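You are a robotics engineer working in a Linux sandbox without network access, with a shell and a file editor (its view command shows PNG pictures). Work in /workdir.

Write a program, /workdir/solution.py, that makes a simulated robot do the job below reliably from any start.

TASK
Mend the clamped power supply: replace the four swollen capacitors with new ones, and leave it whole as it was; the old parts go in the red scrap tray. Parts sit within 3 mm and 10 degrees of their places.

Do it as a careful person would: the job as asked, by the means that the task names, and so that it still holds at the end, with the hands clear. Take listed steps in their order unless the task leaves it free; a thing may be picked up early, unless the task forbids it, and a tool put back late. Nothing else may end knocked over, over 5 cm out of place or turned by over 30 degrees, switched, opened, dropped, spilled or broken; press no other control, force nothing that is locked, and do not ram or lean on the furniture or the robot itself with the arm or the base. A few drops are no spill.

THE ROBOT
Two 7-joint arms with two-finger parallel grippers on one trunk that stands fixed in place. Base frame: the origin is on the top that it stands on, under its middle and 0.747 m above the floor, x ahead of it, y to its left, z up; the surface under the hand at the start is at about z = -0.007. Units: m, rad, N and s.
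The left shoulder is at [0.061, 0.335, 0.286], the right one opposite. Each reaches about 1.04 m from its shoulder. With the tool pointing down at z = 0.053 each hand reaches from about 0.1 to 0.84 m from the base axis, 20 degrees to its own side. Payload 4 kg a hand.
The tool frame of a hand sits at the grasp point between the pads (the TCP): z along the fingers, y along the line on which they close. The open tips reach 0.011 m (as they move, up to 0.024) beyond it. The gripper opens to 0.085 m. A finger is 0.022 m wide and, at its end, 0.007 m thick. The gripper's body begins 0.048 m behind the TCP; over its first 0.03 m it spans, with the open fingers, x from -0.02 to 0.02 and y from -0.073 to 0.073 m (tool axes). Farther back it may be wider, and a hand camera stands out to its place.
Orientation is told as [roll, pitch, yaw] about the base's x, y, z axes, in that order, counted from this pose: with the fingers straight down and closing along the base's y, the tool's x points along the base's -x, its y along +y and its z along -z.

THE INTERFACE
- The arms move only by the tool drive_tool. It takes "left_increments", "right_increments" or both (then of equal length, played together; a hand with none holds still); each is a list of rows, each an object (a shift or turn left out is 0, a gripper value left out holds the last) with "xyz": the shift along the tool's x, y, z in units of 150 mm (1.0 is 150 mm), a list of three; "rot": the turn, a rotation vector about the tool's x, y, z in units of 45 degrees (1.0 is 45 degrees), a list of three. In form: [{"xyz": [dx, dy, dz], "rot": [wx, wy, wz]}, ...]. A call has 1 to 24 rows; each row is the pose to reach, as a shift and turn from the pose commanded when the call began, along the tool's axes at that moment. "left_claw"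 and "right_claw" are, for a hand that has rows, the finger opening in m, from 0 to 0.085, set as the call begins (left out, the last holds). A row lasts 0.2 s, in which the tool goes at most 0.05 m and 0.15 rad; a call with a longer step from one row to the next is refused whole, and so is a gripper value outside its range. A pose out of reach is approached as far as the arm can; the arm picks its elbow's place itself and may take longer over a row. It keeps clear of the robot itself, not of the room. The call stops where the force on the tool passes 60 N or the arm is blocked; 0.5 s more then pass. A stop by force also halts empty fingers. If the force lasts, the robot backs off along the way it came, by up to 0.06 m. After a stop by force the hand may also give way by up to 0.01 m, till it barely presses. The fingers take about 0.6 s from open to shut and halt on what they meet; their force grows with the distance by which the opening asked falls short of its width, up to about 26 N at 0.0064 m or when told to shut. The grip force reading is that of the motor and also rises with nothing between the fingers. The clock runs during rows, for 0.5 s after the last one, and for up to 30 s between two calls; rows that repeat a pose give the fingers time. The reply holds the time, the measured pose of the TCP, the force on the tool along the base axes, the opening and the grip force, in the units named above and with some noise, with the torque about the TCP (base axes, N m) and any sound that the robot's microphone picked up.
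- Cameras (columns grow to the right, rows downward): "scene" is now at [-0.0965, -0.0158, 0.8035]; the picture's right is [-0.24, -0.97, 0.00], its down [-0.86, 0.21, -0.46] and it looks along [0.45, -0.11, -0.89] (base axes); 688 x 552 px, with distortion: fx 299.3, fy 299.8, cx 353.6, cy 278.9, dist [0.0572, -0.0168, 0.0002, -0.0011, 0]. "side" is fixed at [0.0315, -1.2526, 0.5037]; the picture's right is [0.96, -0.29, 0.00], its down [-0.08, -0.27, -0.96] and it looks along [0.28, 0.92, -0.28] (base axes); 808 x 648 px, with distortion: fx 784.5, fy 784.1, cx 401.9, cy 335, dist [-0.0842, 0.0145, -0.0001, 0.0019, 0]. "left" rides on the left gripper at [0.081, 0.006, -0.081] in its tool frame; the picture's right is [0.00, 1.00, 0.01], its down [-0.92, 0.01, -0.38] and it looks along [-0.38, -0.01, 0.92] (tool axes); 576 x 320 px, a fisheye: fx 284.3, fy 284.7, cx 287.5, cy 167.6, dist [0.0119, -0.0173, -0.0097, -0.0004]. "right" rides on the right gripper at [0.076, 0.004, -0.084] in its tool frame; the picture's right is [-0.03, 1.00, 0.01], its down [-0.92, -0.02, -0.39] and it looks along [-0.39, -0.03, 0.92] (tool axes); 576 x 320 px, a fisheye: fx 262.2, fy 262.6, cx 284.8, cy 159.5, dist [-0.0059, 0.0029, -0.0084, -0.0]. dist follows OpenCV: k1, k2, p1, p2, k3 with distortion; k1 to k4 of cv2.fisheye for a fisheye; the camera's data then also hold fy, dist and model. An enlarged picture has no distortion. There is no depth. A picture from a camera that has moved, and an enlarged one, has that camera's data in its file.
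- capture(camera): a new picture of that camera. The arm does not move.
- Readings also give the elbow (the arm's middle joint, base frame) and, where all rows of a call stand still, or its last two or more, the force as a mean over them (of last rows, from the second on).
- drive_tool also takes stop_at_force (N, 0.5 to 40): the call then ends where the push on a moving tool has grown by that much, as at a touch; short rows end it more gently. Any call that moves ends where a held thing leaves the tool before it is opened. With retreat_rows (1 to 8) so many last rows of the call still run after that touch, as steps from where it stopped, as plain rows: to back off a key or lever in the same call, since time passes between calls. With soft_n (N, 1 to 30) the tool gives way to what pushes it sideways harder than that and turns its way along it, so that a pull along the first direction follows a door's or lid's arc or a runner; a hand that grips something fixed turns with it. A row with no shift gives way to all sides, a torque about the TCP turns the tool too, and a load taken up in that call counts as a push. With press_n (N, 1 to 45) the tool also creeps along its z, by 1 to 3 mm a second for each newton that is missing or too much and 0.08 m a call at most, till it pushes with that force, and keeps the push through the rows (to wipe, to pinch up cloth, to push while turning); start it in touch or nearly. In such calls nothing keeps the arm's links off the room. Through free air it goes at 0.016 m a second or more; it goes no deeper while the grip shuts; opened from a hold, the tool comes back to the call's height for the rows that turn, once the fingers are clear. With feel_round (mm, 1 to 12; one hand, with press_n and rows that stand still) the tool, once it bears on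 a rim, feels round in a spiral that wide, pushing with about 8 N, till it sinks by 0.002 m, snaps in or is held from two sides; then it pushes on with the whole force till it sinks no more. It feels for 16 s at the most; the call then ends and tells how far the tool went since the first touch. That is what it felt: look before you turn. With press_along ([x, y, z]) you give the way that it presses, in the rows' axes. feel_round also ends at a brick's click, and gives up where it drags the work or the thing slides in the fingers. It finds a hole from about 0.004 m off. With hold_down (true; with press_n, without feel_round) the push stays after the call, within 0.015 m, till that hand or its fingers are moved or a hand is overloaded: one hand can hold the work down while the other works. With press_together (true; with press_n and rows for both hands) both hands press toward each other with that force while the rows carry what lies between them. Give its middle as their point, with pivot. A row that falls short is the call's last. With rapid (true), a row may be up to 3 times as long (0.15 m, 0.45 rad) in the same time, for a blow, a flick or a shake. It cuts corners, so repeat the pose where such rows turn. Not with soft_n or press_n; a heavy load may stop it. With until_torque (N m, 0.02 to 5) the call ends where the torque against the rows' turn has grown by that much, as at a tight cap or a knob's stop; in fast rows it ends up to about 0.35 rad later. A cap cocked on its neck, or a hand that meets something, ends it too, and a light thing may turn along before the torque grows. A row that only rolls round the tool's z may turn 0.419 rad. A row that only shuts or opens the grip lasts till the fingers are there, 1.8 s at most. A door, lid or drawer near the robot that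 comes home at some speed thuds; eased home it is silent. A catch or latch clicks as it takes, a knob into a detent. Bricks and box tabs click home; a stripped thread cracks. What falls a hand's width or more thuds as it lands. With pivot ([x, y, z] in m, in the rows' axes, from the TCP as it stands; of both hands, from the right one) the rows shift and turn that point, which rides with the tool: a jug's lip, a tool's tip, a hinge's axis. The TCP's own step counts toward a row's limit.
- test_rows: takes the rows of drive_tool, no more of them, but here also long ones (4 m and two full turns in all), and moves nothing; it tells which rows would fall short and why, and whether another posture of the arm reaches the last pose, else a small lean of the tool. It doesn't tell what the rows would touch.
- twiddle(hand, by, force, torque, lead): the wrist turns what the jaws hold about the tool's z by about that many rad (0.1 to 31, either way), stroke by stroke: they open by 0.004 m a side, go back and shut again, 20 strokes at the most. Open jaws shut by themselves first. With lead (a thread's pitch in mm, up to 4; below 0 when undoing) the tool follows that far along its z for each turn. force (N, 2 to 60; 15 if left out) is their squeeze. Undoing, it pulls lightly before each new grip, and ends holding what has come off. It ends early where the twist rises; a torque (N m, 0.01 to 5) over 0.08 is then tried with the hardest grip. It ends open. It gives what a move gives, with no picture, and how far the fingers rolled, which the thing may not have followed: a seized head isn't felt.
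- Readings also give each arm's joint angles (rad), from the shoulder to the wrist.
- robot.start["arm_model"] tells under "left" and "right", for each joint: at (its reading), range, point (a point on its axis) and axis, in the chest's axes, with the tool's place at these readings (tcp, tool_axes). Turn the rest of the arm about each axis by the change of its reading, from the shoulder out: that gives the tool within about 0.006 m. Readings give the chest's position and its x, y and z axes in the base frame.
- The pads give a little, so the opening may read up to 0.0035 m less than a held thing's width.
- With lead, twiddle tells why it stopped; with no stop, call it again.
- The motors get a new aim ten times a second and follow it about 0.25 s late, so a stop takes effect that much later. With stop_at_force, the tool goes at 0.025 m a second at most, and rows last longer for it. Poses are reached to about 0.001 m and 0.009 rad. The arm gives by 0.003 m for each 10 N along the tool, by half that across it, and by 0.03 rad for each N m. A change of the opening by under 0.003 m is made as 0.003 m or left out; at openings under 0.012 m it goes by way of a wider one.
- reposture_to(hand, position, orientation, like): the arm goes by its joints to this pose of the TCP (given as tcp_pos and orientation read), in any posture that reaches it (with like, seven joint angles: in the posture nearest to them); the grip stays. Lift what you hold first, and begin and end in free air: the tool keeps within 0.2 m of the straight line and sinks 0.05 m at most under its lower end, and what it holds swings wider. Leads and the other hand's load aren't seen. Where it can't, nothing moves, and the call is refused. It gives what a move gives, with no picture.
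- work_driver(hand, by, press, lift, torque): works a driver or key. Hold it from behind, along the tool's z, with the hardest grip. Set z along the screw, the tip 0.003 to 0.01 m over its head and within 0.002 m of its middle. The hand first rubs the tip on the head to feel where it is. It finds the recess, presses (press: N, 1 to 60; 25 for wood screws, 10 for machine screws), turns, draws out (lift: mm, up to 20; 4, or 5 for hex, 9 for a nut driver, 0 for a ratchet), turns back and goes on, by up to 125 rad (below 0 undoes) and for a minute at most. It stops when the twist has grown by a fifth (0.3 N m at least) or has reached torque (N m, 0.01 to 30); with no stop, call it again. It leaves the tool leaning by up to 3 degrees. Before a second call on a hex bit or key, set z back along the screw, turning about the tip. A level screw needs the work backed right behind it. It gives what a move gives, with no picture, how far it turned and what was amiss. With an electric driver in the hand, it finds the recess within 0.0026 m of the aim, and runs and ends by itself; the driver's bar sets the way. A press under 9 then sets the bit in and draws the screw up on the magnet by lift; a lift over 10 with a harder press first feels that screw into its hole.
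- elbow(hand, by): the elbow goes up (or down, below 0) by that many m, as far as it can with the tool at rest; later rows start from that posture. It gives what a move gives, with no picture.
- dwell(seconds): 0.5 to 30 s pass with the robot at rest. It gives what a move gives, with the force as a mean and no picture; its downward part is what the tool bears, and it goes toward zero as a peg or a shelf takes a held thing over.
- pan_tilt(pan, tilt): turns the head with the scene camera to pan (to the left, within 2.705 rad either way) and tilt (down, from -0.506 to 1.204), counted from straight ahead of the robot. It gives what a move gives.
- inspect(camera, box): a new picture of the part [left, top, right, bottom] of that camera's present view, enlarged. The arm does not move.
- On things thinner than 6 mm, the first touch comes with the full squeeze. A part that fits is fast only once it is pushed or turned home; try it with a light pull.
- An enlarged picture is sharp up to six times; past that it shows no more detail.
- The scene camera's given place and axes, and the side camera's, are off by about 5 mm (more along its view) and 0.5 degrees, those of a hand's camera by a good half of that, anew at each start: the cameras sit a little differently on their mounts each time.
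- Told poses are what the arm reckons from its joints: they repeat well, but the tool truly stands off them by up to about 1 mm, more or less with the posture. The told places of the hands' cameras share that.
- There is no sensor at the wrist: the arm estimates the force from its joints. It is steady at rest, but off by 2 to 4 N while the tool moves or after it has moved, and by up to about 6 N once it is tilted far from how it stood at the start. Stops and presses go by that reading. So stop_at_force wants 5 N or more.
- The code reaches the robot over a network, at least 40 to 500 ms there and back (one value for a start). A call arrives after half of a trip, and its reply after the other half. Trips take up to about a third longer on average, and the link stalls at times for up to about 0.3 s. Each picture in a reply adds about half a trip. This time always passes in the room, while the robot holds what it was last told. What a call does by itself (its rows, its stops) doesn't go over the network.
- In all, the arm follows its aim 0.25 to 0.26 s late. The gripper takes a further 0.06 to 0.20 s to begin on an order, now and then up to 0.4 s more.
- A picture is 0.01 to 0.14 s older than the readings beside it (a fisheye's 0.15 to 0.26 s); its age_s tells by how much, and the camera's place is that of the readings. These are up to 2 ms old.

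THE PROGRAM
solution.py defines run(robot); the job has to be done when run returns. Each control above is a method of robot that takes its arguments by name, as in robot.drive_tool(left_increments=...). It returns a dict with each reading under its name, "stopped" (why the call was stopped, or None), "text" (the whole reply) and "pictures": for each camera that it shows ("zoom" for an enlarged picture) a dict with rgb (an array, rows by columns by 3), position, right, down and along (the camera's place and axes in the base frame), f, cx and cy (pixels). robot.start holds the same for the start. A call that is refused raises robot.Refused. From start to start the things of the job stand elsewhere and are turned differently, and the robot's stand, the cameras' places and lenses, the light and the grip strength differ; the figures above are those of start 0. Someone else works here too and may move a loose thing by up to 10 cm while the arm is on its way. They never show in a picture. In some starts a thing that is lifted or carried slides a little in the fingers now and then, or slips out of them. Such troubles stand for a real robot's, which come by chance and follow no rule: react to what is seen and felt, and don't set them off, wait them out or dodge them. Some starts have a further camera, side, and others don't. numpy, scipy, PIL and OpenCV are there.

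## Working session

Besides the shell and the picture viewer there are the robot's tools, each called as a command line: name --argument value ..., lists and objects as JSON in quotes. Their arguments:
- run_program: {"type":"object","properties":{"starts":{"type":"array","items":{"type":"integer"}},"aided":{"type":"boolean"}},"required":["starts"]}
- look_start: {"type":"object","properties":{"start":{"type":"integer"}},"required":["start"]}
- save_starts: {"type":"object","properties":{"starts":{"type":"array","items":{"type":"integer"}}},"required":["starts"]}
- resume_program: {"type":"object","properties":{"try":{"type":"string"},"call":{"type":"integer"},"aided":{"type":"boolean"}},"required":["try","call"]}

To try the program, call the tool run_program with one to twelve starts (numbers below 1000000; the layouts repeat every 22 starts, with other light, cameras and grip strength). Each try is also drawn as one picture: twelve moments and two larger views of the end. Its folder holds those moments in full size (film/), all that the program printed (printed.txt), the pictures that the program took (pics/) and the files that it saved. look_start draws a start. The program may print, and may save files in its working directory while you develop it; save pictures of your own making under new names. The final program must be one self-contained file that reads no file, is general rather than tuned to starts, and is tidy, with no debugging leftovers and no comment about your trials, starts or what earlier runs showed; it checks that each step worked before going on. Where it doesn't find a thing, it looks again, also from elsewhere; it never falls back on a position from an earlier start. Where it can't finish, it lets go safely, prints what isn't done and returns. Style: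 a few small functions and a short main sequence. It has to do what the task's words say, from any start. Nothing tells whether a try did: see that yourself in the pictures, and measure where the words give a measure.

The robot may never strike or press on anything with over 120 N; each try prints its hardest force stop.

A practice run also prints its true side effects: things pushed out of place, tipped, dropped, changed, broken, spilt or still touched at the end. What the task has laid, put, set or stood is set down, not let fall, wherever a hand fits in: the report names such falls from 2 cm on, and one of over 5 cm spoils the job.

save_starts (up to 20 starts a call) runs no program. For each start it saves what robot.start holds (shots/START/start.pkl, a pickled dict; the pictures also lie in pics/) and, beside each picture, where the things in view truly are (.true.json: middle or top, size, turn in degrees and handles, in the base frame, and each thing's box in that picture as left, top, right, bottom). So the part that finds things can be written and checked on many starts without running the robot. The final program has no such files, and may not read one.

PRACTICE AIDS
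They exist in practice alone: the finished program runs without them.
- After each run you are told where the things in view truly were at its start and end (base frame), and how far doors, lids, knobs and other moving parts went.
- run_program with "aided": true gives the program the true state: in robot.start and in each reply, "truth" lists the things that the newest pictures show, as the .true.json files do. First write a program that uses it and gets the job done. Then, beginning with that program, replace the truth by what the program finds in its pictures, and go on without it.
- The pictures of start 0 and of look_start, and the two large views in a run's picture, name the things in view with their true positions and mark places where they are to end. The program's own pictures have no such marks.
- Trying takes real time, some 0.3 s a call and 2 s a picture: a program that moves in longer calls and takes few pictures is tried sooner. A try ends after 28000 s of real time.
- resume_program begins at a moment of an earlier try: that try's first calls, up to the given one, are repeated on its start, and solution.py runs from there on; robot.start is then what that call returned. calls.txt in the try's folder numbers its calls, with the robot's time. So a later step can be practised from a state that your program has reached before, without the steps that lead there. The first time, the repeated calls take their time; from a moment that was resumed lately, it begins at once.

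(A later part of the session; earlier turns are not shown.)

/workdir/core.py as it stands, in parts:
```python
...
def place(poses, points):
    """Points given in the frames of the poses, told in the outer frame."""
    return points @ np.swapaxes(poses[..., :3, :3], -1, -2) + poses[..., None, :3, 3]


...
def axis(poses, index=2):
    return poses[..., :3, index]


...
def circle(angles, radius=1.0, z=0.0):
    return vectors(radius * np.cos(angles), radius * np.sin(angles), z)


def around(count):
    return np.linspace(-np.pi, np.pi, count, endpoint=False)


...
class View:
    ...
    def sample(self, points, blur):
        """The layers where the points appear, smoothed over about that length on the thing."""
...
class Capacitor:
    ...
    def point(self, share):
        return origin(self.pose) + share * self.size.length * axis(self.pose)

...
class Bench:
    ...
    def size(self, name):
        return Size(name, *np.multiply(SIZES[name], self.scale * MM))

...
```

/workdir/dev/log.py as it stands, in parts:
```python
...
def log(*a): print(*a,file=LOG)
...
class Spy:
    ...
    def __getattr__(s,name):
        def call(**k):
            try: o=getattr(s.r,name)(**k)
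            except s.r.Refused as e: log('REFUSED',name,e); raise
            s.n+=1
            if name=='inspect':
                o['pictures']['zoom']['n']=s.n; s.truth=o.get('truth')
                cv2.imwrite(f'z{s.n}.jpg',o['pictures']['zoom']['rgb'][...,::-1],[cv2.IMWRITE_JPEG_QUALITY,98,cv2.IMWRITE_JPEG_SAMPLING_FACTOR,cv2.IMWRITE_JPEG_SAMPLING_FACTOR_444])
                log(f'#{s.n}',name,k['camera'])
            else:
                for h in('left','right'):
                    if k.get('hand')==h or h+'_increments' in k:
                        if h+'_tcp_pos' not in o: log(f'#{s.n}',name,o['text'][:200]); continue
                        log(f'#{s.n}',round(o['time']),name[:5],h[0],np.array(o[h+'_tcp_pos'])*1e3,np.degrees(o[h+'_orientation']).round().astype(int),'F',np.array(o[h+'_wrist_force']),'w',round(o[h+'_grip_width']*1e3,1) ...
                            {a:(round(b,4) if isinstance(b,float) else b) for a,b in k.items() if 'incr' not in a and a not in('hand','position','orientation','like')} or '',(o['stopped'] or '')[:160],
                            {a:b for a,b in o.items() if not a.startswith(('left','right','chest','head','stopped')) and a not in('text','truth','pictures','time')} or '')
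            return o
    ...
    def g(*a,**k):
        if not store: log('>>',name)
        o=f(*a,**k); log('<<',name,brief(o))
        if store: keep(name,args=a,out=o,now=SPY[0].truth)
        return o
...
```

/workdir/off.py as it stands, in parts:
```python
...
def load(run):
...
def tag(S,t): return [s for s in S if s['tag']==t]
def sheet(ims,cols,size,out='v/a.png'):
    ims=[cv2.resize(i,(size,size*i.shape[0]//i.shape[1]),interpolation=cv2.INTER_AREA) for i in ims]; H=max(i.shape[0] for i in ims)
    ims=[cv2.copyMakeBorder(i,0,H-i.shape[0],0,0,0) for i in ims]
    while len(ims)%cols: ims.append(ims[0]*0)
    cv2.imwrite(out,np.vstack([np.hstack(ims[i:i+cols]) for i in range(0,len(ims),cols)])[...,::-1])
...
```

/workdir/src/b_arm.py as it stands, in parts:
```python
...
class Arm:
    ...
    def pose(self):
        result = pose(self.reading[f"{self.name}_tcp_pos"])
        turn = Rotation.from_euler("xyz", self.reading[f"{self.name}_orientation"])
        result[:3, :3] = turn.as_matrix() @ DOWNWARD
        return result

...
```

View /workdir/v/a.png

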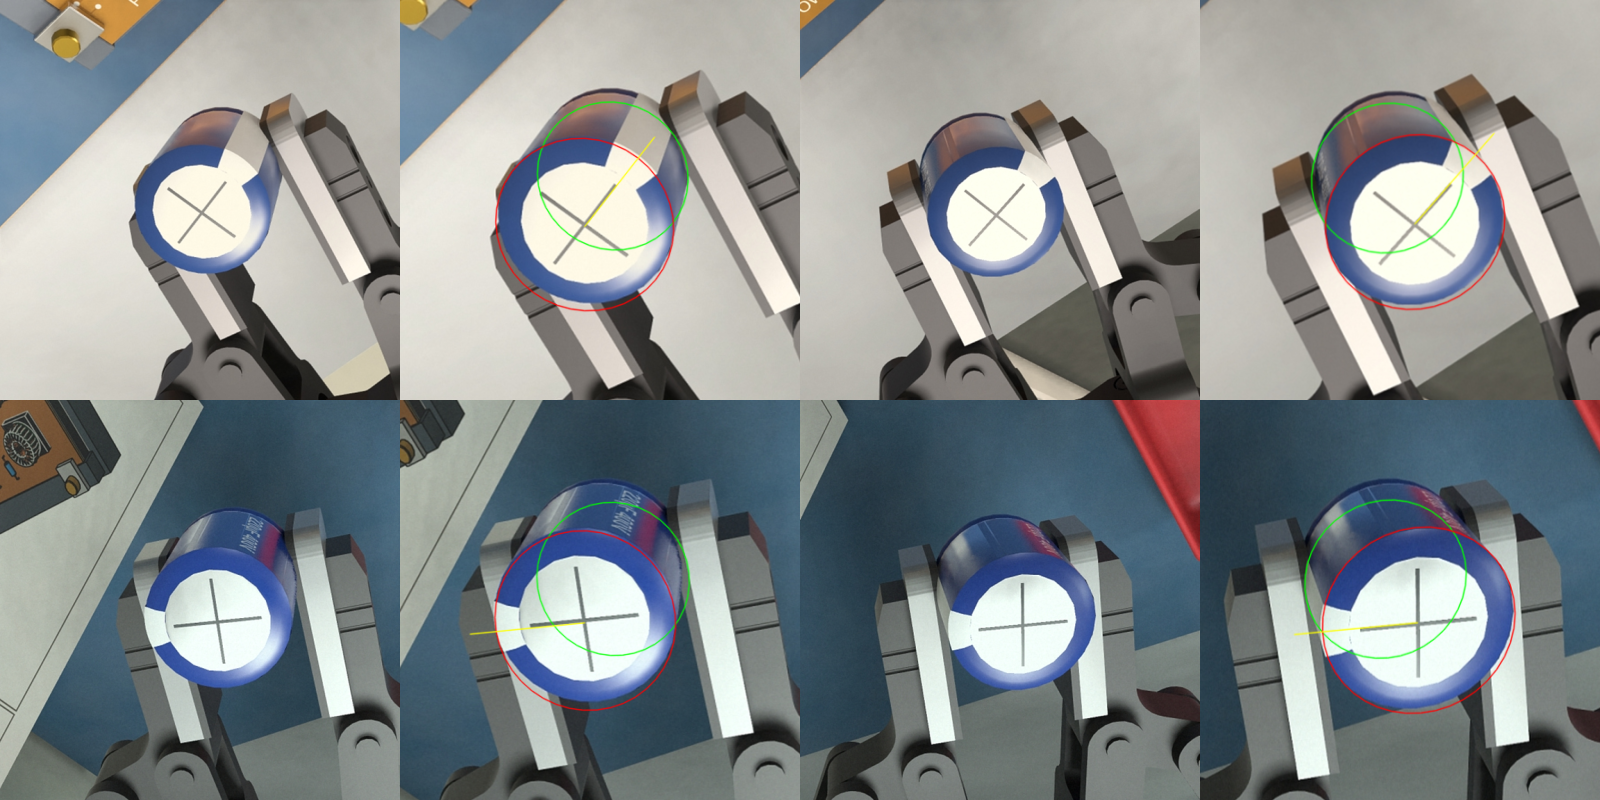

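```bash
cd /workdir && cat > t4.py <<'E'
from off import *
from core import *
for r in sorted(glob.glob('runs/014*')):
    S=load(r[5:]); B=tag(S,'bench')[0]['bench']; T=tag(S,'truth')[0]['truth']
    print(r, 'scale',round(B.scale,3), [ (t['name'],np.round(np.array(t['size'])*1e3,1)) for t in T if 'cap' in t['name'] and 'size' in t][-2:])
    for t in tag(S,'fit_top')[:9]:
        views=t['args'][0]; can,sc=t['out']; size=can.size; o=[]
        for v in views:
            # radial profile of disc edge
            a=around(72); rr=np.linspace(size.disc-1.5e-3,size.disc+1.5e-3,61)
            P=place(can.pose,circle(a[:,None],rr[None,:],size.length))
            s=v.sample(P,.08e-3)@np.float32([.5,-1,0]); g=s[:,:-2]-s[:,2:]; k=g.argmax(1); e=rr[k+1]; ok=g.max(1)>.5*np.median(g.max(1))
            A=np.c_[np.ones(72),np.cos(a),np.sin(a)]
            for _ in range(3):
                x=np.linalg.lstsq(A[ok],e[ok],rcond=None)[0]; ok&=abs(A@x-e)<.4e-3
            o.append(np.round((x-[size.disc,0,0])*1e3,2).tolist())
        print('  ',size.name,len(views),round(sc,2),o)
E
python t4.py
```

```text
runs/014_start23 scale 0.968 [('swollen capacitor', array([17., 17., 35.])), ('capacitor leaflet', array([408., 187., 258.]))]
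   large 2 0.58 [[-0.2, -0.29, -0.28], [-0.08, 0.08, 0.02]]
runs/014_start26 scale 0.986 [('swollen capacitor', array([18., 18., 36.])), ('capacitor leaflet', array([405., 186., 256.]))]
   large 2 0.88 [[0.07, -0.07, 0.03], [0.07, 0.09, -0.02]]
   large 1 1.18 [[-0.03, -0.0, -0.04]]
   large 1 1.08 [[-0.05, -0.01, -0.05]]
   large 2 1.0 [[0.04, -0.02, -0.16], [0.04, 0.1, 0.04]]
   large 2 0.51 [[-0.16, -0.5, -0.05], [-0.11, 0.14, 0.02]]
runs/014_start31 scale 0.937 [('swollen capacitor', array([17., 17., 34.])), ('capacitor leaflet', array([417., 191., 263.]))]
   large 2 1.02 [[0.02, -0.08, 0.03], [0.05, 0.02, -0.09]]
   large 1 1.34 [[-0.03, 0.01, -0.04]]
   large 1 1.25 [[-0.06, 0.01, -0.05]]
   large 2 1.18 [[0.0, -0.03, -0.1], [0.02, 0.05, -0.02]]
   large 2 1.21 [[-0.01, -0.03, 0.05], [-0.01, -0.05, -0.04]]
   large 1 1.42 [[-0.04, -0.02, 0.03]]
   large 1 1.38 [[-0.03, -0.01, 0.01]]
   large 2 1.19 [[-0.01, -0.11, 0.16], [0.01, 0.08, -0.1]]
runs/014_start34 scale 0.957 [('swollen capacitor', array([17., 17., 35.])), ('capacitor leaflet', array([393., 180., 248.]))]
   large 2 0.9 [[0.07, 0.05, -0.01], [0.07, -0.04, -0.06]]
   large 1 1.41 [[-0.03, 0.02, -0.02]]
   large 1 1.26 [[-0.04, 0.03, -0.02]]
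   large 2 1.16 [[0.07, -0.07, 0.01], [0.05, 0.14, -0.09]]
   large 2 0.86 [[-0.0, -0.2, -0.07], [-0.01, 0.17, 0.02]]
   large 1 1.29 [[-0.03, -0.02, -0.05]]
   large 1 1.24 [[-0.06, -0.01, -0.07]]
   large 2 1.1 [[0.03, -0.18, -0.04], [0.01, 0.09, -0.02]]
   small 2 0.77 [[0.06, -0.1, -0.21], [0.03, 0.18, 0.17]]
runs/014_start35 scale 0.959 [('swollen capacitor', array([17., 17., 35.])), ('capacitor leaflet', array([396., 181., 250.]))]
   large 2 0.85 [[0.12, -0.07, 0.04], [0.11, 0.12, -0.12]]
   large 1 1.23 [[-0.04, 0.02, -0.02]]
   large 1 1.13 [[-0.07, 0.02, -0.04]]
   large 2 0.99 [[0.13, -0.01, 0.12], [0.1, 0.15, -0.26]]
   large 2 1.05 [[0.06, -0.01, 0.05], [0.07, -0.0, 0.02]]
   large 1 1.26 [[-0.04, 0.03, 0.04]]
   large 1 1.18 [[-0.03, 0.02, 0.01]]
   large 2 1.04 [[0.07, 0.08, 0.05], [0.05, -0.07, 0.08]]
   small 2 0.86 [[0.01, 0.02, 0.03], [0.03, -0.12, -0.05]]
runs/014_start38 scale 0.993 [('swollen capacitor', array([18., 18., 36.])), ('capacitor leaflet', array([414., 190., 261.]))]
   large 2 0.91 [[0.03, -0.02, 0.05], [0.05, 0.03, -0.06]]
   large 1 1.25 [[-0.05, 0.0, -0.03]]
   large 1 1.2 [[-0.05, 0.02, -0.03]]
   large 2 1.06 [[0.05, -0.05, -0.05], [0.06, 0.11, -0.05]]
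   large 2 0.97 [[-0.06, -0.21, 0.09], [-0.0, 0.13, 0.05]]
   large 1 1.37 [[-0.04, -0.02, 0.0]]
   large 1 1.26 [[-0.05, -0.03, -0.02]]
   large 2 0.97 [[0.06, -0.04, 0.13], [0.08, -0.03, -0.06]]
   small 2 0.79 [[0.07, -0.03, 0.08], [0.1, 0.03, -0.12]]
```

```bash
cd /workdir && grep -h -B2 -A2 "feel_round" runs/014_start3[1458]/log.txt | grep -v '^--' | cut -c1-330 | head -64
```

```text
#174 333 drive l [415.1 -53.7  82.4] [  0   0 177] F [ 1.3  0.1 -0.9] w 23.2 q3 0.01   
#175 335 drive l [415.2 -54.5  79.1] [ -1   0 177] F [ 0.5  0.1 -0.1] w 23.2 q3 0.01 {'stop_at_force': 6} stopped in row 7 (left hand): the force on the tool changed by as much as was asked; the commanded pose now lies on the row's line, as far along as the tool got 
#176 342 drive l [416.1 -54.   58.2] [  0   0 176] F [ 0.5 -0.7 -0.8] w 23.2 q3 0.0 {'press_n': 40, 'feel_round': 3, 'press_along': [-0.004999979166692707, 0.00899976600224519, 0.9999470008056615]} stopped in row 5 (left hand): the force on the tool passed its limit at 60 N (the readings are from after the stop); the commanded p
#177 343 drive l [416.1 -54.   58.1] [  0   0 176] F [ 0.4 -0.5 -0.9] w 35.5 q3 0.0 {'left_claw': 0.0354}  {'stops so far': '1, the hardest at 60 N'}
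#178 345 drive l [415.8 -53.5 119.1] [  0   0 176] F [-0.1  0.5 -0.5] w 35.5 q3 0.0   {'stops so far': '1, the hardest at 60 N'}
#242 465 drive l [413.5   0.9  82.2] [ 1  0 46] F [-0.7 -0.3 -0.4] w 23.2 q3 0.0   {'stops so far': '1, the hardest at 60 N'}
#243 467 drive l [413.7   0.   77.8] [ 1  0 46] F [ 0.  -1.3 -0.2] w 23.2 q3 -0.0 {'stop_at_force': 6} stopped in row 10 (left hand): the force on the tool changed by as much as was asked; the commanded pose now lies on the row's line, as far along as the tool go {'stops so far': '1, the hardest at 60 N'}
#244 473 drive l [413.4   0.6  58.2] [ 0  0 46] F [ 0.   0.1 -0.4] w 23.2 q3 -0.01 {'press_n': 40, 'feel_round': 3, 'press_along': [8.673617379884035e-19, -0.013999542671148512, 0.9999020016006562]} stopped in row 5 (left hand): the force on the tool passed its limit at 60 N (the readings are from after the stop); the commanded 
#245 475 drive l [413.4   0.6  58.2] [ 0  0 46] F [ 0.  -0.1 -0.5] w 35.5 q3 -0.01 {'left_claw': 0.0354}  {'stops so far': '2, the hardest at 60 N'}
#246 477 drive l [413.3   0.6 118.2] [ 0  0 46] F [-0.3 -0.7 -0.4] w 35.5 q3 -0.03   {'stops so far': '2, the hardest at 60 N'}
#175 350 drive l [348.8 -90.1  77.4] [  0   0 -82] F [-0.1  0.2  0.5] w 23.5 q3 0.04   
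#176 352 drive l [349.2 -90.2  74.4] [  0   0 -82] F [-0.1 -0.3  1.3] w 23.5 q3 0.04 {'stop_at_force': 6} stopped in row 7 (left hand): the force on the tool changed by as much as was asked; the commanded pose now lies on the row's line, as far along as the tool got 
#177 357 drive l [349.1 -90.   53.8] [  0   0 -82] F [-0.4  0.5  0.3] w 23.5 q3 0.05 {'press_n': 40, 'feel_round': 3, 'press_along': [-0.0019999986666669337, -2.168404344971009e-19, 0.9999980000006667]} stopped in row 5 (left hand): it sank and bears again, or is held from two sides; the commanded pose is now the measured one {'
#178 358 drive l [349.3 -90.1  53. ] [  0   0 -82] F [0.2 0.4 0. ] w 36.3 q3 0.05 {'left_claw': 0.0359}  
#179 360 drive l [349.4 -90.1 113.5] [  0   0 -82] F [-0.4 -1.2 -0.5] w 36.3 q3 0.07   
#244 504 drive r [292.4 -87.7  79.9] [   0    0 -142] F [-0.9  1.3 -0.1] w 24.0 q3 -0.02   
#245 506 drive r [292.6 -87.3  77.8] [   0    0 -142] F [-1.3  0.5  0.7] w 24.0 q3 -0.02 {'stop_at_force': 6} stopped in row 6 (right hand): the force on the tool changed by as much as was asked; the commanded pose now lies on the row's line, as far along as the tool go 
#246 515 drive r [294.4 -87.2  53.5] [   0    0 -145] F [-1.1  1.4  0.4] w 23.5 q3 -0.01 {'press_n': 40, 'feel_round': 3, 'press_along': [-0.0019999986666669337, -0.0, 0.9999980000006667]} stopped in row 5 (right hand): the force on the tool passed its limit at 60 N (the readings are from after the stop); the commanded pose is n
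#247 517 drive r [294.3 -87.2  53.5] [   0    0 -145] F [-0.7  1.1 -0.1] w 36.3 q3 -0.01 {'right_claw': 0.0359}  {'stops so far': '1, the hardest at 60 N'}
#248 519 drive r [294.4 -87.  113.8] [   0    0 -145] F [-1.5 -0.1 -0.7] w 36.3 q3 -0.01   {'stops so far': '1, the hardest at 60 N'}
#312 654 drive r [ 299.9 -192.8   73.4] [   0    0 -106] F [-0.6  0.3  0.4] w 17.2 q3 -0.05   {'stops so far': '1, the hardest at 60 N'}
#313 656 drive r [ 299.8 -193.    72.4] [   0    0 -106] F [-0.8  0.5  0.1] w 17.2 q3 -0.05 {'stop_at_force': 6} stopped in row 5 (right hand): the force on the tool changed by as much as was asked; the commanded pose now lies on the row's line, as far along as the tool go {'stops so far': '1, the hardest at 60 N'}
#314 663 drive r [ 301.6 -191.3   53.9] [   0    0 -106] F [-1.3  0.   0.9] w 17.2 q3 -0.04 {'press_n': 40, 'feel_round': 3, 'press_along': [-0.004999979166692706, 0.0069998553343702625, 0.999963000432331]} stopped in row 5 (right hand): the force on the tool passed its limit at 60 N (the readings are from after the stop); the c
#315 664 drive r [ 301.6 -191.3   53.9] [   0    0 -106] F [-1.3 -0.2  0.4] w 28.8 q3 -0.04 {'right_claw': 0.0292}  {'stops so far': '2, the hardest at 60 N'}
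#316 666 drive r [ 301.6 -192.4  114.1] [   0    1 -106] F [-0.5  0.3 -0.8] w 28.8 q3 -0.07   {'stops so far': '2, the hardest at 60 N'}
#385 807 drive l [ 251.8 -190.4   73.6] [  1   0 -42] F [-0.8 -1.1  0.9] w 17.2 q3 -0.07   {'stops so far': '2, the hardest at 60 N'}
#386 810 drive l [ 252.2 -190.4   71.4] [  1   0 -42] F [-0.9 -0.6  1.3] w 17.2 q3 -0.07 {'stop_at_force': 6} stopped in row 7 (left hand): the force on the tool changed by as much as was asked; the commanded pose now lies on the row's line, as far along as the tool got {'stops so far': '2, the hardest at 60 N'}
#387 819 drive l [ 252.1 -189.6   53.8] [  0   0 -43] F [-0.9  0.8  1.4] w 17.2 q3 -0.11 {'press_n': 40, 'feel_round': 3, 'press_along': [-0.006999942833473391, -0.00899965800436917, 0.9999350013656547]} stopped in row 5 (left hand): it sank and bears again, or is held from two sides; the commanded pose is now the measured one {
#388 820 drive l [ 252.1 -189.6   53.7] [  0   0 -43] F [-0.6  0.1  0.7] w 29.7 q3 -0.11 {'left_claw': 0.0292}  {'stops so far': '2, the hardest at 60 N'}
#389 822 drive l [ 252.1 -189.9  113.8] [  0   0 -43] F [-0.8 -1.2  0.2] w 29.9 q3 -0.13   {'stops so far': '2, the hardest at 60 N'}
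#176 371 drive l [362.7 -88.4  80.6] [  0   1 -87] F [-0.7  0.   1.2] w 24.0 q3 0.01   
#177 374 drive l [363.  -88.2  78.1] [  0   1 -87] F [-0.2 -0.1  2. ] w 24.0 q3 0.01 {'stop_at_force': 6} stopped in row 7 (left hand): the force on the tool changed by as much as was asked; the commanded pose now lies on the row's line, as far along as the tool got 
#178 382 drive l [362.5 -87.3  56.8] [  0   0 -87] F [-0.1  0.2  1.3] w 24.0 q3 0.02 {'press_n': 40, 'feel_round': 3, 'press_along': [-0.012999633836427429, -0.0, 0.9999155011900351]} stopped in row 5 (left hand): it sank and bears again, or is held from two sides; the commanded pose is now the measured one {'the left tool went 
#179 384 drive l [362.4 -87.3  56.8] [  0   0 -87] F [ 0.  -0.1  1. ] w 36.4 q3 0.02 {'left_claw': 0.036}  
#180 386 drive l [362.4 -87.7 117.2] [  0   0 -87] F [0.3 1.1 0.3] w 36.4 q3 0.03   
#246 516 drive l [305.8 -89.9  81.8] [ -1   0 115] F [ 0.2 -0.5  2.3] w 24.0 q3 -0.02   
#247 519 drive l [306.1 -89.7  78.3] [ -1   0 115] F [ 0.7 -0.1  1.7] w 24.0 q3 -0.02 {'stop_at_force': 6} stopped in row 9 (left hand): the force on the tool changed by as much as was asked; the commanded pose now lies on the row's line, as far along as the tool got 
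#248 524 drive l [306.8 -91.2  56.7] [  0   0 115] F [ 0.4 -0.7  1. ] w 24.0 q3 -0.03 {'press_n': 40, 'feel_round': 3, 'press_along': [-0.0029999955000020243, 0.008999838001069195, 0.9999550004589975]} stopped in row 5 (left hand): the force on the tool passed its limit at 60 N (the readings are from after the stop); the command
#249 526 drive l [306.8 -91.1  56.6] [  0   0 115] F [ 0.1 -0.4  0.5] w 36.4 q3 -0.03 {'left_claw': 0.036}  {'stops so far': '1, the hardest at 60 N'}
#250 528 drive l [306.7 -91.2 116.8] [  0   0 115] F [ 0.1  0.7 -0.1] w 36.4 q3 -0.04   {'stops so far': '1, the hardest at 60 N'}
#295 633 drive r [ 324.9 -192.9   79.4] [  -1    0 -109] F [-0.3 -2.3 -1.5] w 17.2 q3 -0.03   {'stops so far': '1, the hardest at 60 N'}
#296 635 drive r [ 325.3 -192.9   76.4] [  -1    0 -109] F [ 0.  -0.2  0.6] w 17.2 q3 -0.03 {'stop_at_force': 6} stopped in row 6 (right hand): the force on the tool changed by as much as was asked; the commanded pose now lies on the row's line, as far along as the tool go {'stops so far': '1, the hardest at 60 N'}
#297 641 drive r [ 325.6 -191.8   57.6] [   0    0 -109] F [ 1.8 -0.6  0.2] w 17.2 q3 -0.02 {'press_n': 40, 'feel_round': 3, 'press_along': [-0.001999998666666934, 0.008999860500741074, 0.9999575003550403]} stopped in row 5 (right hand): the force on the tool passed its limit at 60 N (the readings are from after the stop); the c
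#298 643 drive r [ 325.4 -191.8   57.5] [   0    0 -109] F [-0.3 -1.6  0.2] w 29.6 q3 -0.02 {'right_claw': 0.0293}  {'stops so far': '2, the hardest at 60 N'}
#299 645 drive r [ 325.3 -191.9  117.9] [   0    0 -109] F [ 0.7 -1.7 -2.7] w 29.6 q3 -0.03   {'stops so far': '2, the hardest at 60 N'}
#199 355 drive l [397.4 -77.3  80.1] [  1   0 -92] F [ 1.6 -0.8  1.4] w 24.7 q3 0.03   
#200 357 drive l [397.7 -77.1  76.5] [  1   0 -92] F [ 0.7 -1.1 -0.3] w 24.7 q3 0.03 {'stop_at_force': 6} stopped in row 10 (left hand): the force on the tool changed by as much as was asked; the commanded pose now lies on the row's line, as far along as the tool go 
#201 362 drive l [397.5 -77.1  53.4] [  0   0 -92] F [ 0.3 -1.   1.6] w 24.7 q3 0.04 {'press_n': 40, 'feel_round': 3, 'press_along': [-8.673617379884035e-19, -0.008999878500492074, 0.9999595002733743]} stopped in row 5 (left hand): it sank and bears again, or is held from two sides; the commanded pose is now the measured one {'t
#202 363 drive l [397.5 -77.1  53.3] [  0   0 -92] F [ 0.4 -1.4  1.1] w 36.5 q3 0.04 {'left_claw': 0.0368}  
#203 365 drive l [397.9 -77.1 113.1] [  0   0 -92] F [ 0.8 -0.7  0. ] w 36.5 q3 0.05   
#254 464 drive l [338.1 -76.1  80.3] [ -1  -2 156] F [ 0.4 -1.  -0.1] w 24.7 q3 -0.01   
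#255 466 drive l [338.2 -76.5  77.3] [ -1  -2 156] F [1.1 0.2 1.5] w 24.7 q3 -0.01 {'stop_at_force': 6} stopped in row 6 (left hand): the force on the tool changed by as much as was asked; the commanded pose now lies on the row's line, as far along as the tool got 
#256 470 drive l [340.  -76.4  53.4] [  0  -1 156] F [ 0.7 -2.2  0.4] w 24.7 q3 -0.01 {'press_n': 40, 'feel_round': 3, 'press_along': [0.029995500202495654, 0.01899030800957521, 0.9993696203954286]} stopped in row 5 (left hand): it sank and bears again, or is held from two sides; the commanded pose is now the measured one {'the 
#257 472 drive l [339.9 -76.4  53.3] [  0  -1 156] F [ 0.1 -2.6  0. ] w 36.5 q3 -0.01 {'left_claw': 0.0368}  
#258 474 drive l [340.5 -77.2 113.5] [  0  -1 156] F [ 0.5  0.  -1.5] w 36.5 q3 -0.02   
#302 556 drive r [ 351.7 -184.2   75.1] [   0    1 -120] F [ 0.5 -1.1 -0.8] w 17.5 q3 -0.04   
#303 558 drive r [ 352.  -184.9   72.6] [   0    1 -120] F [ 1.1 -1.5  0.1] w 17.5 q3 -0.05 {'stop_at_force': 6} stopped in row 6 (right hand): the force on the tool changed by as much as was asked; the commanded pose now lies on the row's line, as far along as the tool go 
#304 565 drive r [ 351.9 -183.2   53.3] [   0    0 -120] F [-0.9 -1.4  1.1] w 17.5 q3 -0.02 {'press_n': 40, 'feel_round': 3, 'press_along': [-0.013999542671148509, 0.006999256850280213, 0.9998775041016487]} stopped in row 5 (right hand): it sank and bears again, or is held from two sides; the commanded pose is now the measured o
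#305 566 drive r [ 351.9 -183.1   53.3] [   0    0 -120] F [-0.7 -0.8 -0.2] w 29.6 q3 -0.02 {'right_claw': 0.0299}  
#306 568 drive r [ 351.6 -183.8  112.9] [   0    0 -120] F [ 0.3 -0.1 -0.4] w 29.6 q3 -0.04   
#353 657 drive r [ 299.5 -183.9   74.3] [   1   -3 -121] F [ 0.7  0.4 -0.4] w 17.5 q3 0.01   {'hardest press of base, trunk or arm so far': '55 N', 'stops so far': 1}
#354 659 drive r [ 300.1 -183.9   72.4] [   1   -3 -121] F [ 0.7  0.2 -0.2] w 17.5 q3 0.01 {'stop_at_force': 6} stopped in row 7 (right hand): the force on the tool changed by as much as was asked; the commanded pose now lies on the row's line, as far along as the tool go {'hardest press of base, trunk or arm so far': '55 N', 's
#355 664 drive r [ 299.5 -182.9   54.1] [   1   -3 -121] F [-2.   0.1  0.7] w 17.5 q3 0.01 {'press_n': 40, 'feel_round': 3, 'press_along': [0.04698269807777454, -0.018977876479136048, 0.9987154080546046]} stopped in row 5 (right hand): the force on the tool passed its limit at 60 N (the readings are from after the stop); the com
#356 665 drive r [ 300.6 -182.9   54. ] [   1   -3 -121] F [-0.5 -1.1 -0.4] w 29.6 q3 0.01 {'right_claw': 0.0299}  {'hardest press of base, trunk or arm so far': '55 N', 'stops so far': '2, the hardest at 60 N'}
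```

```bash
cd /workdir && sed -i "s/ and a not in('text','truth','pictures','time')/ and a not in('text','truth','pictures','time','stops so far')/" dev/log.py; cat > sh.py <<'E'
import sys,re,glob
f=glob.glob(f'runs/{sys.argv[1]}*start{sys.argv[2]}/log.txt')[0]; a,b=map(int,sys.argv[3:5]); n=0
for l in open(f):
    if l.startswith('#'): n=int(l.split()[0][1:])
    if a<=n<=b and 'inspect' not in l and not l.startswith('>>'):
        l=re.sub(r"\{'stops so far[^}]*\}|; the commanded pose.*?(?=\{|$)|stopped in | hand\): the force on the tool",'',l.rstrip()); print(re.sub(' +',' ',l)[:int(sys.argv[5]) if len(sys.argv)>5 else 200])
E
python sh.py 014 31 250 284; grep find_capacitor runs/014_start31/log.txt; echo; python sh.py 014 35 303 327;  grep find_capacitor runs/014_start35/log.txt; echo; python sh.py 014 38 142 152; python sh.py 014 38 336 346 300
```

```text
<< fit_top (<large [412.8 -0.3 35.2] z[ 1 1 100] x[ -5 100 -1]>, 1.186)
<< find_stripe (<large [412.8 -0.3 35.2] z[ 1 1 100] x[ -5 100 -1]>, 0.56086874)
#251 486 repos l [421.4 330.2 801.9] [-27 56 149] F [ 1. -0.9 -1.2] w 59.7 q3 0.02 
<< spot_new_parts ([ 341.8 -133. 19.5], [114.2 86.8 19.5])
<< plan_pick (-2.307, aside, left, [ 341.1 -135.5 38.8] z[ 3 0 -100] x[ 13 -99 0], 0.041)
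<< plan_pick (-1.400, foot, right, [128.6 93.4 25.5] z[-16 -12 -98] x[ 77 61 -19], 0.026)
#257 497 repos r [139.3 101.4 93.9] [ 0 -11 -142] F [ 0.3 -2.1 1.8] w 35.5 q3 -0.0 
#258 499 drive r [139.4 101.6 94.1] [ 0 -11 -142] F [ 0.3 -2.1 1.7] w 60.8 q3 -0.0 {'right_claw': 0.06} 
<< drift [ 0.4 0.4 -0. ]
#260 501 drive r [133.3 97.1 53.1] [ 0 -11 -142] F [0.6 0.3 1.5] w 25.6 q3 -0.01 {'right_claw': 0.0259} 
#261 503 drive r [129.9 94. 35.3] [ 0 -11 -142] F [0.8 0.8 3.5] w 25.6 q3 -0.02 {'stop_at_force': 8} row 8 (right changed by as much as was asked
#262 505 drive r [139.6 101.4 84. ] [ -1 -11 -142] F [-0.4 0.2 0.1] w 25.6 q3 -0.02 
SETBACK something is in the fingers' way
#263 509 repos r [ 421.4 -329.5 801.3] [-27 55 149] F [3.1 0.6 1. ] w 25.6 q3 0.01 
<< spot_new_parts ([ 341.8 -133. 19.5], [114.2 86.9 19.5])
REFUSED reposture_to it found no way there; nothing moved
#269 517 repos r [472.7 -7.3 446.2] [-27 2 146] F [ 1.8 -2. -0.3] w 25.6 q3 -0.04 
#270 521 repos r [153.6 60.4 112.5] [ 12 -7 119] F [0.7 0.2 1.3] w 25.6 q3 0.0 
#271 523 drive r [154. 60.7 112.6] [ 12 -7 119] F [0.7 0.3 1.2] w 85.1 q3 0.0 {'right_claw': 0.085} 
#273 525 drive r [163.8 182. 109.6] [ 12 -7 119] F [-0.4 -1.2 0.9] w 85.1 q3 0.02 {'right_claw': 0.085} 
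#275 528 drive r [ 46.2 112.6 140.3] [ 12 -7 119] F [1.4 0.1 1.2] w 85.1 q3 -0.0 {'right_claw': 0.085} 
<< find_capacitor <small [124.9 90.1 7. ] z[-79 -62 0] x[ 27 -34 90]>
<< plan_pick (-2.291, aside, right, [ 341.1 -135.5 38.8] z[ 3 0 -100] x[ 13 -99 0], 0.041)
<< plan_pick (-1.385, foot, right, [125.8 90.7 24.5] z[ 0 0 -100] x[79 62 0], 0.026)
#277 534 repos r [ 48.4 142.4 187.2] [ 10 -11 120] F [ 0. -0.4 0.2] w 85.1 q3 -0.01 
#278 539 repos r [131.2 126.6 141. ] [ -3 3 -142] F [-0.7 -0.4 1.8] w 85.1 q3 -0.01 
#279 540 repos r [126. 90.3 94. ] [ 0 0 -142] F [0.7 0.2 1.5] w 85.1 q3 -0.02 
#280 542 drive r [126.1 90.6 94.1] [ 0 0 -142] F [0.8 0.4 1.6] w 60.0 q3 -0.02 {'right_claw': 0.06} 
<< drift [-0.3 0.2 -0. ]
#282 544 drive r [125.9 90.2 52.4] [ 0 0 -142] F [ 0.7 -0.8 2.5] w 26.0 q3 -0.02 {'right_claw': 0.0259} 
#283 546 drive r [126.1 91. 33.5] [ 0 0 -142] F [ 1.6 -0.8 3.4] w 26.0 q3 -0.02 {'stop_at_force': 8} row 8 (right changed by as much as was asked
#284 548 drive r [125.6 90.3 84.6] [ 0 0 -142] F [ 0.8 -0.7 -0.2] w 26.0 q3 -0.02 
SETBACK something is in the fingers' way
<< find_capacitor <large [226.6 153.7   9.8] z[ 95 -31   1] x[19 61 77]>
<< find_capacitor <large [179.1 135.1  10. ] z[-95  30   2] x[18 51 84]>
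<< find_capacitor <small [ 351.8 -134.1   19.6] z[-99 -13  -3] x[-9 55 83]>
<< find_capacitor <small [125.   90.7   7.5] z[-79 -62   0] x[-45  58  68]>
<< find_capacitor <large [538.5 -31.3  20.5] z[ -1 100   4] x[ 40   4 -91]>
<< find_capacitor <small [124.9  90.1   7. ] z[-79 -62   0] x[ 27 -34  90]>
<< find_capacitor <small [125.1  90.2   7.3] z[-79 -61   0] x[-14  19  97]>
<< find_capacitor <small [125.3  90.3   7.7] z[-79 -61  -3] x[-17  17  97]>

<< fit_top (<small [ 325.4 -191.7 34.6] z[ 0 -1 100] x[-100 -7 0]>, 1.008)
<< find_stripe (<small [ 325.4 -191.7 34.6] z[ 0 -1 100] x[-100 -7 0]>, 0.5490705)
#304 655 repos r [ 420.8 -330.5 801.1] [ 26 56 -149] F [-1.1 0.8 -3.9] w 59.7 q3 0.01 
<< spot_new_parts ([ 316.7 -296.6 18.4])
<< plan_pick (-0.126, top, left, [ 307.2 -291.8 58.3] z[ 3 0 -100] x[-72 -70 -2], 0.026)
#310 665 repos l [ 305.2 -291.5 128.2] [-1 -1 44] F [0.5 0.7 0.3] w 29.6 q3 -0.03 
#311 667 drive l [ 305.2 -291.5 127.7] [-1 -1 44] F [0.4 0.7 1. ] w 60.9 q3 -0.03 {'left_claw': 0.06} 
<< drift [-0.5 -0.5 0. ]
#313 669 drive l [ 301.6 -259.6 128.1] [-1 -1 44] F [ 0.2 -0.3 0.5] w 60.9 q3 -0.04 {'left_claw': 0.06} 
#315 672 drive l [ 337. -295.3 129.1] [-1 -1 44] F [-0.6 0.4 -0.4] w 60.9 q3 -0.04 {'left_claw': 0.06} 
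<< fit_top (<small [ 306.8 -292.5 21.5] z[ 2 1 100] x[59 81 -2]>, 1.020)
<< find_stripe (<small [ 306.8 -292.5 21.5] z[ 2 1 100] x[ 81 -59 -1]>, 0.7578465)
#317 674 drive l [ 308.6 -291.8 98.3] [ 0 1 44] F [0.1 0.9 1.3] w 31.6 q3 -0.06 {'left_claw': 0.0313} 
#318 676 drive l [ 308.6 -291.5 85.3] [ 1 1 44] F [0.1 0.7 1. ] w 31.6 q3 -0.06 {'left_claw': 0.0313} 
#319 678 drive l [ 308.1 -291.9 57.7] [ 1 1 44] F [-0.5 1.2 1.7] w 31.6 q3 -0.07 {'stop_at_force': 8} 
#320 680 drive l [ 308. -291.9 58.2] [ 1 1 44] F [-0.8 1.4 2.2] w 17.2 q3 -0.07 {'left_claw': 0.0} 
<< take_by_top <small [ 0. -0. 36.4] z[ 0 0 -100] x[-16 -99 0]>
#321 682 drive l [ 311. -297.5 129.7] [-1 2 44] F [ 0.2 1.1 -1.4] w 0.0 q3 -0.07 row 8 (left hand): the held thing left the tool
#322 694 repos l [ 275.8 -197. 129.9] [ 0 0 -95] F [1.2 0.1 0.8] w 0.0 q3 0.04 
#323 696 drive l [ 305.2 -204.1 129.3] [ 0 0 -95] F [0.7 1.1 0.7] w 0.0 q3 0.04 
#325 699 drive l [ 245.9 -198.1 129.8] [ 0 0 -95] F [ 1.6 0.9 -0.7] w 0.0 q3 0.05 
<< fit_seat (<small [ 275.6 -196.2 33.2] z[ 0 0 100] x[-100 -7 0]>, 0.779)
#327 702 drive l [ 275.8 -196.4 104.4] [ 0 0 -95] F [-0.3 0.7 0.7] w 0.0 q3 0.02 
SETBACK the left hand doesn't hold the capacitor
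<< find_capacitor <large [ 212.1 -379.2    9.3] z[ 98 -21  -2] x[20 95 25]>
<< find_capacitor <large [ 397.3 -370.4   10.5] z[-100    2    0] x[ 0 19 98]>
<< find_capacitor <small [ 171.5 -146.4   17.1] z[ 94 -34   0] x[18 51 84]>
<< find_capacitor <small [ 308.2 -291.9   22. ] z[ -3   0 100] x[72 70  2]>
<< find_capacitor <large [385.1  80.7  21.8] z[100   0  -5] x[ 4 56 83]>
<< find_capacitor <small [ 307.5 -290.8   23.7] z[-18   0  98] x[92 34 17]>

#142 252 repos l [ 46.8 -145.9 745.5] [ 59 -15 166] F [ 0. -1. -0.6] w 84.7 q3 -0.05
#143 255 repos l [403.3 -5. 698.1] [ 48 8 -138] F [-0.3 -0.8 -1.5] w 84.7 q3 0.07
#144 258 repos l [ 485.1 -102.2 103.9] [ 0 5 -146] F [0.4 1.4 1.6] w 84.7 q3 0.0
#145 259 drive l [ 485.2 -102.1 103.9] [ 0 5 -146] F [0.4 1.4 1.8] w 60.0 q3 0.0 {'left_claw': 0.06}
<< drift [-1. -1.6 0. ]
#147 261 drive l [ 487.5 -101.4 61.9] [ 0 5 -146] F [ 0.4 -0.5 1.4] w 33.8 q3 0.01 {'left_claw': 0.0338}
#148 263 drive l [488.6 -99.2 33.7] [ 0 5 -146] F [ 0.8 -0.6 1.8] w 33.8 q3 0.01 {'stop_at_force': 8}
#149 264 drive l [489.3 -99.8 34.5] [ 0 5 -146] F [0.2 0. 1.2] w 0.0 q3 0.01 {'left_claw': 0.0}
#150 266 drive l [ 487.8 -100.8 46.2] [ 0 5 -146] F [1.3 0.1 0.3] w 0.0 q3 0.01
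#151 267 drive l [ 482.7 -105.2 124.4] [ 0 5 -146] F [-1.1 0.3 -0.6] w 0.0 q3 0.01
SETBACK the left hand doesn't hold the capacitor
#152 271 repos l [420.4 330.1 801.8] [ 27 56 -149] F [ 1.6 -1.3 -0.1] w 0.0 q3 0.02
#336 622 drive r [455.2 150.4 220.1] [ 53 -27 39] F [-0.9 5.1 -2.3] w 31.5 q3 -0.04 {'right_claw': 0.0319}
#337 623 drive r [451.1 160.4 213.8] [ 53 -27 40] F [-2.1 4.1 -2.3] w 31.5 q3 -0.05 {'right_claw': 0.0319}
#338 625 drive r [443.3 183.1 198.9] [ 53 -27 40] F [-1.9 4.3 -1.8] w 31.5 q3 -0.07 {'stop_at_force': 8}
#339 626 drive r [443. 182.7 199.9] [ 53 -27 40] F [-3.5 4.6 0.2] w 17.9 q3 -0.07 {'right_claw': 0.0}
<< take_by_top <small [-0. 0. 37.3] z[ 0 0 -100] x[-50 -86 0]>
#340 628 drive l [426.1 222.6 174.6] [-156 75 -39] F [0.8 1.3 2.1] w 29.6 q3 0.0 {'left_claw': 0.0299}
#341 630 drive l [416.9 235.8 170.2] [-155 75 -39] F [0.7 0.2 2.6] w 29.6 q3 0.08 row 3 (left hand): the arm was blocked (upper arm on something outside){'the left upper arm leant on something, up to 60 N': '', 'hardest press of base, trunk or arm so far': '55 N', 'stops so far': 1}
#342 637 repos l [421.2 329.7 802. ] [ 27 56 -149] F [1.6 1.7 0.7] w 29.6 q3 -0.0 {'hardest press of base, trunk or arm so far': '55 N', 'stops so far': 1}
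#343 646 repos r [ 300.5 -181.9 127.3] [ 0 0 -120] F [-0.6 0.5 0.3] w 17.9 q3 -0.02 {'hardest press of base, trunk or arm so far': '55 N', 'stops so far': 1}
#344 647 drive r [ 324.1 -201.9 127. ] [ 0 0 -120] F [ 0.1 0.9 -0.3] w 17.5 q3 -0.01 {'hardest press of base, trunk or arm so far': '55 N', 'stops so far': 1}
#346 649 drive r [ 272. -171.9 127.7] [ 0 0 -120] F [ 0.7 -1.7 -0.7] w 17.5 q3 -0.05 {'hardest press of base, trunk or arm so far': '55 N', 'stops so far': 1}
```

```bash
cd /workdir && cat > t4.py <<'E'
from off import *
import core
R=lambda r,n:cv2.imread(f'runs/014_start{r}/z{n}.jpg')[...,::-1]
ims=[R(31,n) for n in (272,274,276,281)]+[R(35,n) for n in (312,314,316)]+[R(38,146)]
sheet(ims,4,400)
for r,k in (('014_start31','drift'),('014_start35','drift'),('014_start38','drift')):
    S=load(r); 
    for t in ([tag(S,k)[-1]] if r[-1]!='8' else tag(S,k)[:2]):
        c=t['args'][1]; print(r,c.point(.5)*1e3,core.axis(c.pose)*100)
        print([(x['name'],np.array(x['centre'])*1e3,np.array(x['size'])*1e3) for x in t['now'] if 'centre' in x and 'cap' in x['name']])
E
python t4.py; grep -n "plan_pick\|find_capacitor" runs/014_start38/log.txt | head -12; ls runs/014_start38/film
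```

```text
014_start31 [114.9  82.3   7.3] [-79.1 -61.1  -2.9]
[('new capacitor', array([413.,   0.,  46.]), array([23., 23., 36.])), ('new capacitor', array([416., -54.,  46.]), array([23., 23., 36.])), ('new capacitor', array([ 342., -135.,   19.]), array([17., 17., 32.])), ('new capacitor', array([118.,  85.,   7.]), array([17., 17., 32.])), ('swollen capacitor', array([642.,  26.,  26.]), array([23., 23., 39.])), ('swollen capacitor', array([701.,  16.,  26.]), array([23., 23., 39.])), ('swollen capacitor', array([708., -17.,  23.]), array([17., 17., 34.])), ('swollen capacitor', array([662.,  -5.,  23.]), array([17., 17., 34.]))]
014_start35 [ 305.1 -290.9   36.9] [-17.6  -0.5  98.4]
[('new capacitor', array([307., -91.,  46.]), array([24., 24., 37.])), ('new capacitor', array([363., -87.,  46.]), array([24., 24., 37.])), ('new capacitor', array([ 326., -192.,   44.]), array([17., 17., 33.])), ('new capacitor', array([ 305., -291.,   33.]), array([17., 17., 33.])), ('swollen capacitor', array([318., 189.,  29.]), array([24., 24., 40.])), ('swollen capacitor', array([286., 184.,  31.]), array([24., 24., 40.])), ('swollen capacitor', array([322., 226.,  21.]), array([17., 17., 35.])), ('swollen capacitor', array([352., 209.,  21.]), array([17., 17., 35.])), ('capacitor leaflet', array([592., -40., 134.]), array([396., 181., 250.]))]
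014_start38 [505.6 -87.7  16.4] [82.3 56.   9.3]
[('new capacitor', array([502., -90.,  16.]), array([25., 25., 38.])), ('new capacitor', array([ 307., -379.,   11.]), array([25., 25., 38.])), ('new capacitor', array([ 149., -226.,    9.]), array([18., 18., 34.])), ('new capacitor', array([ 204., -164.,   13.]), array([18., 18., 34.])), ('swollen capacitor', array([357., 221.,  26.]), array([25., 25., 41.])), ('swollen capacitor', array([323., 235.,  20.]), array([25., 25., 41.])), ('swollen capacitor', array([330., 267.,  16.]), array([18., 18., 36.])), ('swollen capacitor', array([392., 271.,  16.]), array([18., 18., 36.])), ('capacitor leaflet', array([640., -29., 134.]), array([414., 190., 261.]))]
014_start38 [506.8 -13.   16.4] [-93.6  35.1  -1.3]
[('new capacitor', array([510., -14.,  16.]), array([25., 25., 38.])), ('new capacitor', array([ 307., -379.,   11.]), array([25., 25., 38.])), ('new capacitor', array([ 149., -226.,    9.]), array([18., 18., 34.])), ('new capacitor', array([ 204., -164.,   13.]), array([18., 18., 34.])), ('swollen capacitor', array([357., 221.,  26.]), array([25., 25., 41.])), ('swollen capacitor', array([323., 235.,  20.]), array([25., 25., 41.])), ('swollen capacitor', array([330., 267.,  16.]), array([18., 18., 36.])), ('swollen capacitor', array([392., 271.,  16.]), array([18., 18., 36.])), ('capacitor leaflet', array([640., -29., 134.]), array([414., 190., 261.]))]
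168:<< find_capacitor <large [492.5 -96.6  15. ] z[82 56  9] x[-38  42  83]>
179:<< find_capacitor <large [ 307.4 -378.4   24.6] z[   2   -2 -100] x[73 69  0]>
188:<< find_capacitor <small [ 203.  -153.1   12.6] z[   3 -100    1] x[32  2 95]>
196:<< find_capacitor <small [ 147.9 -226.8   19.6] z[   3    0 -100] x[55 84  2]>
197:>> plan_pick
198:<< plan_pick (-0.155, foot, left, [490.2 -98.2  34.3] z[   7    6 -100] x[82 56  9], 0.034)
199:>> plan_pick
200:<< plan_pick (-0.433, foot, left, [ 310.4 -374.2   38.5] z[-22 -30 -93] x[ 61  71 -37], 0.034)
226:<< find_capacitor <large [521.6 -18.6  16.6] z[-94  35  -1] x[-28 -71  65]>
227:>> plan_pick
228:<< plan_pick (-0.409, foot, right, [ 311.9 -376.3   38.6] z[-32 -15 -93] x[ 88  31 -35], 0.034)
229:>> plan_pick
00_0s.png
01_27s.png
02_63s.png
03_86s.png
04_110s.png
05_157s.png
06_204s.png
07_290s.png
08_363s.png
09_453s.png
10_628s.png
11_676s.png
```

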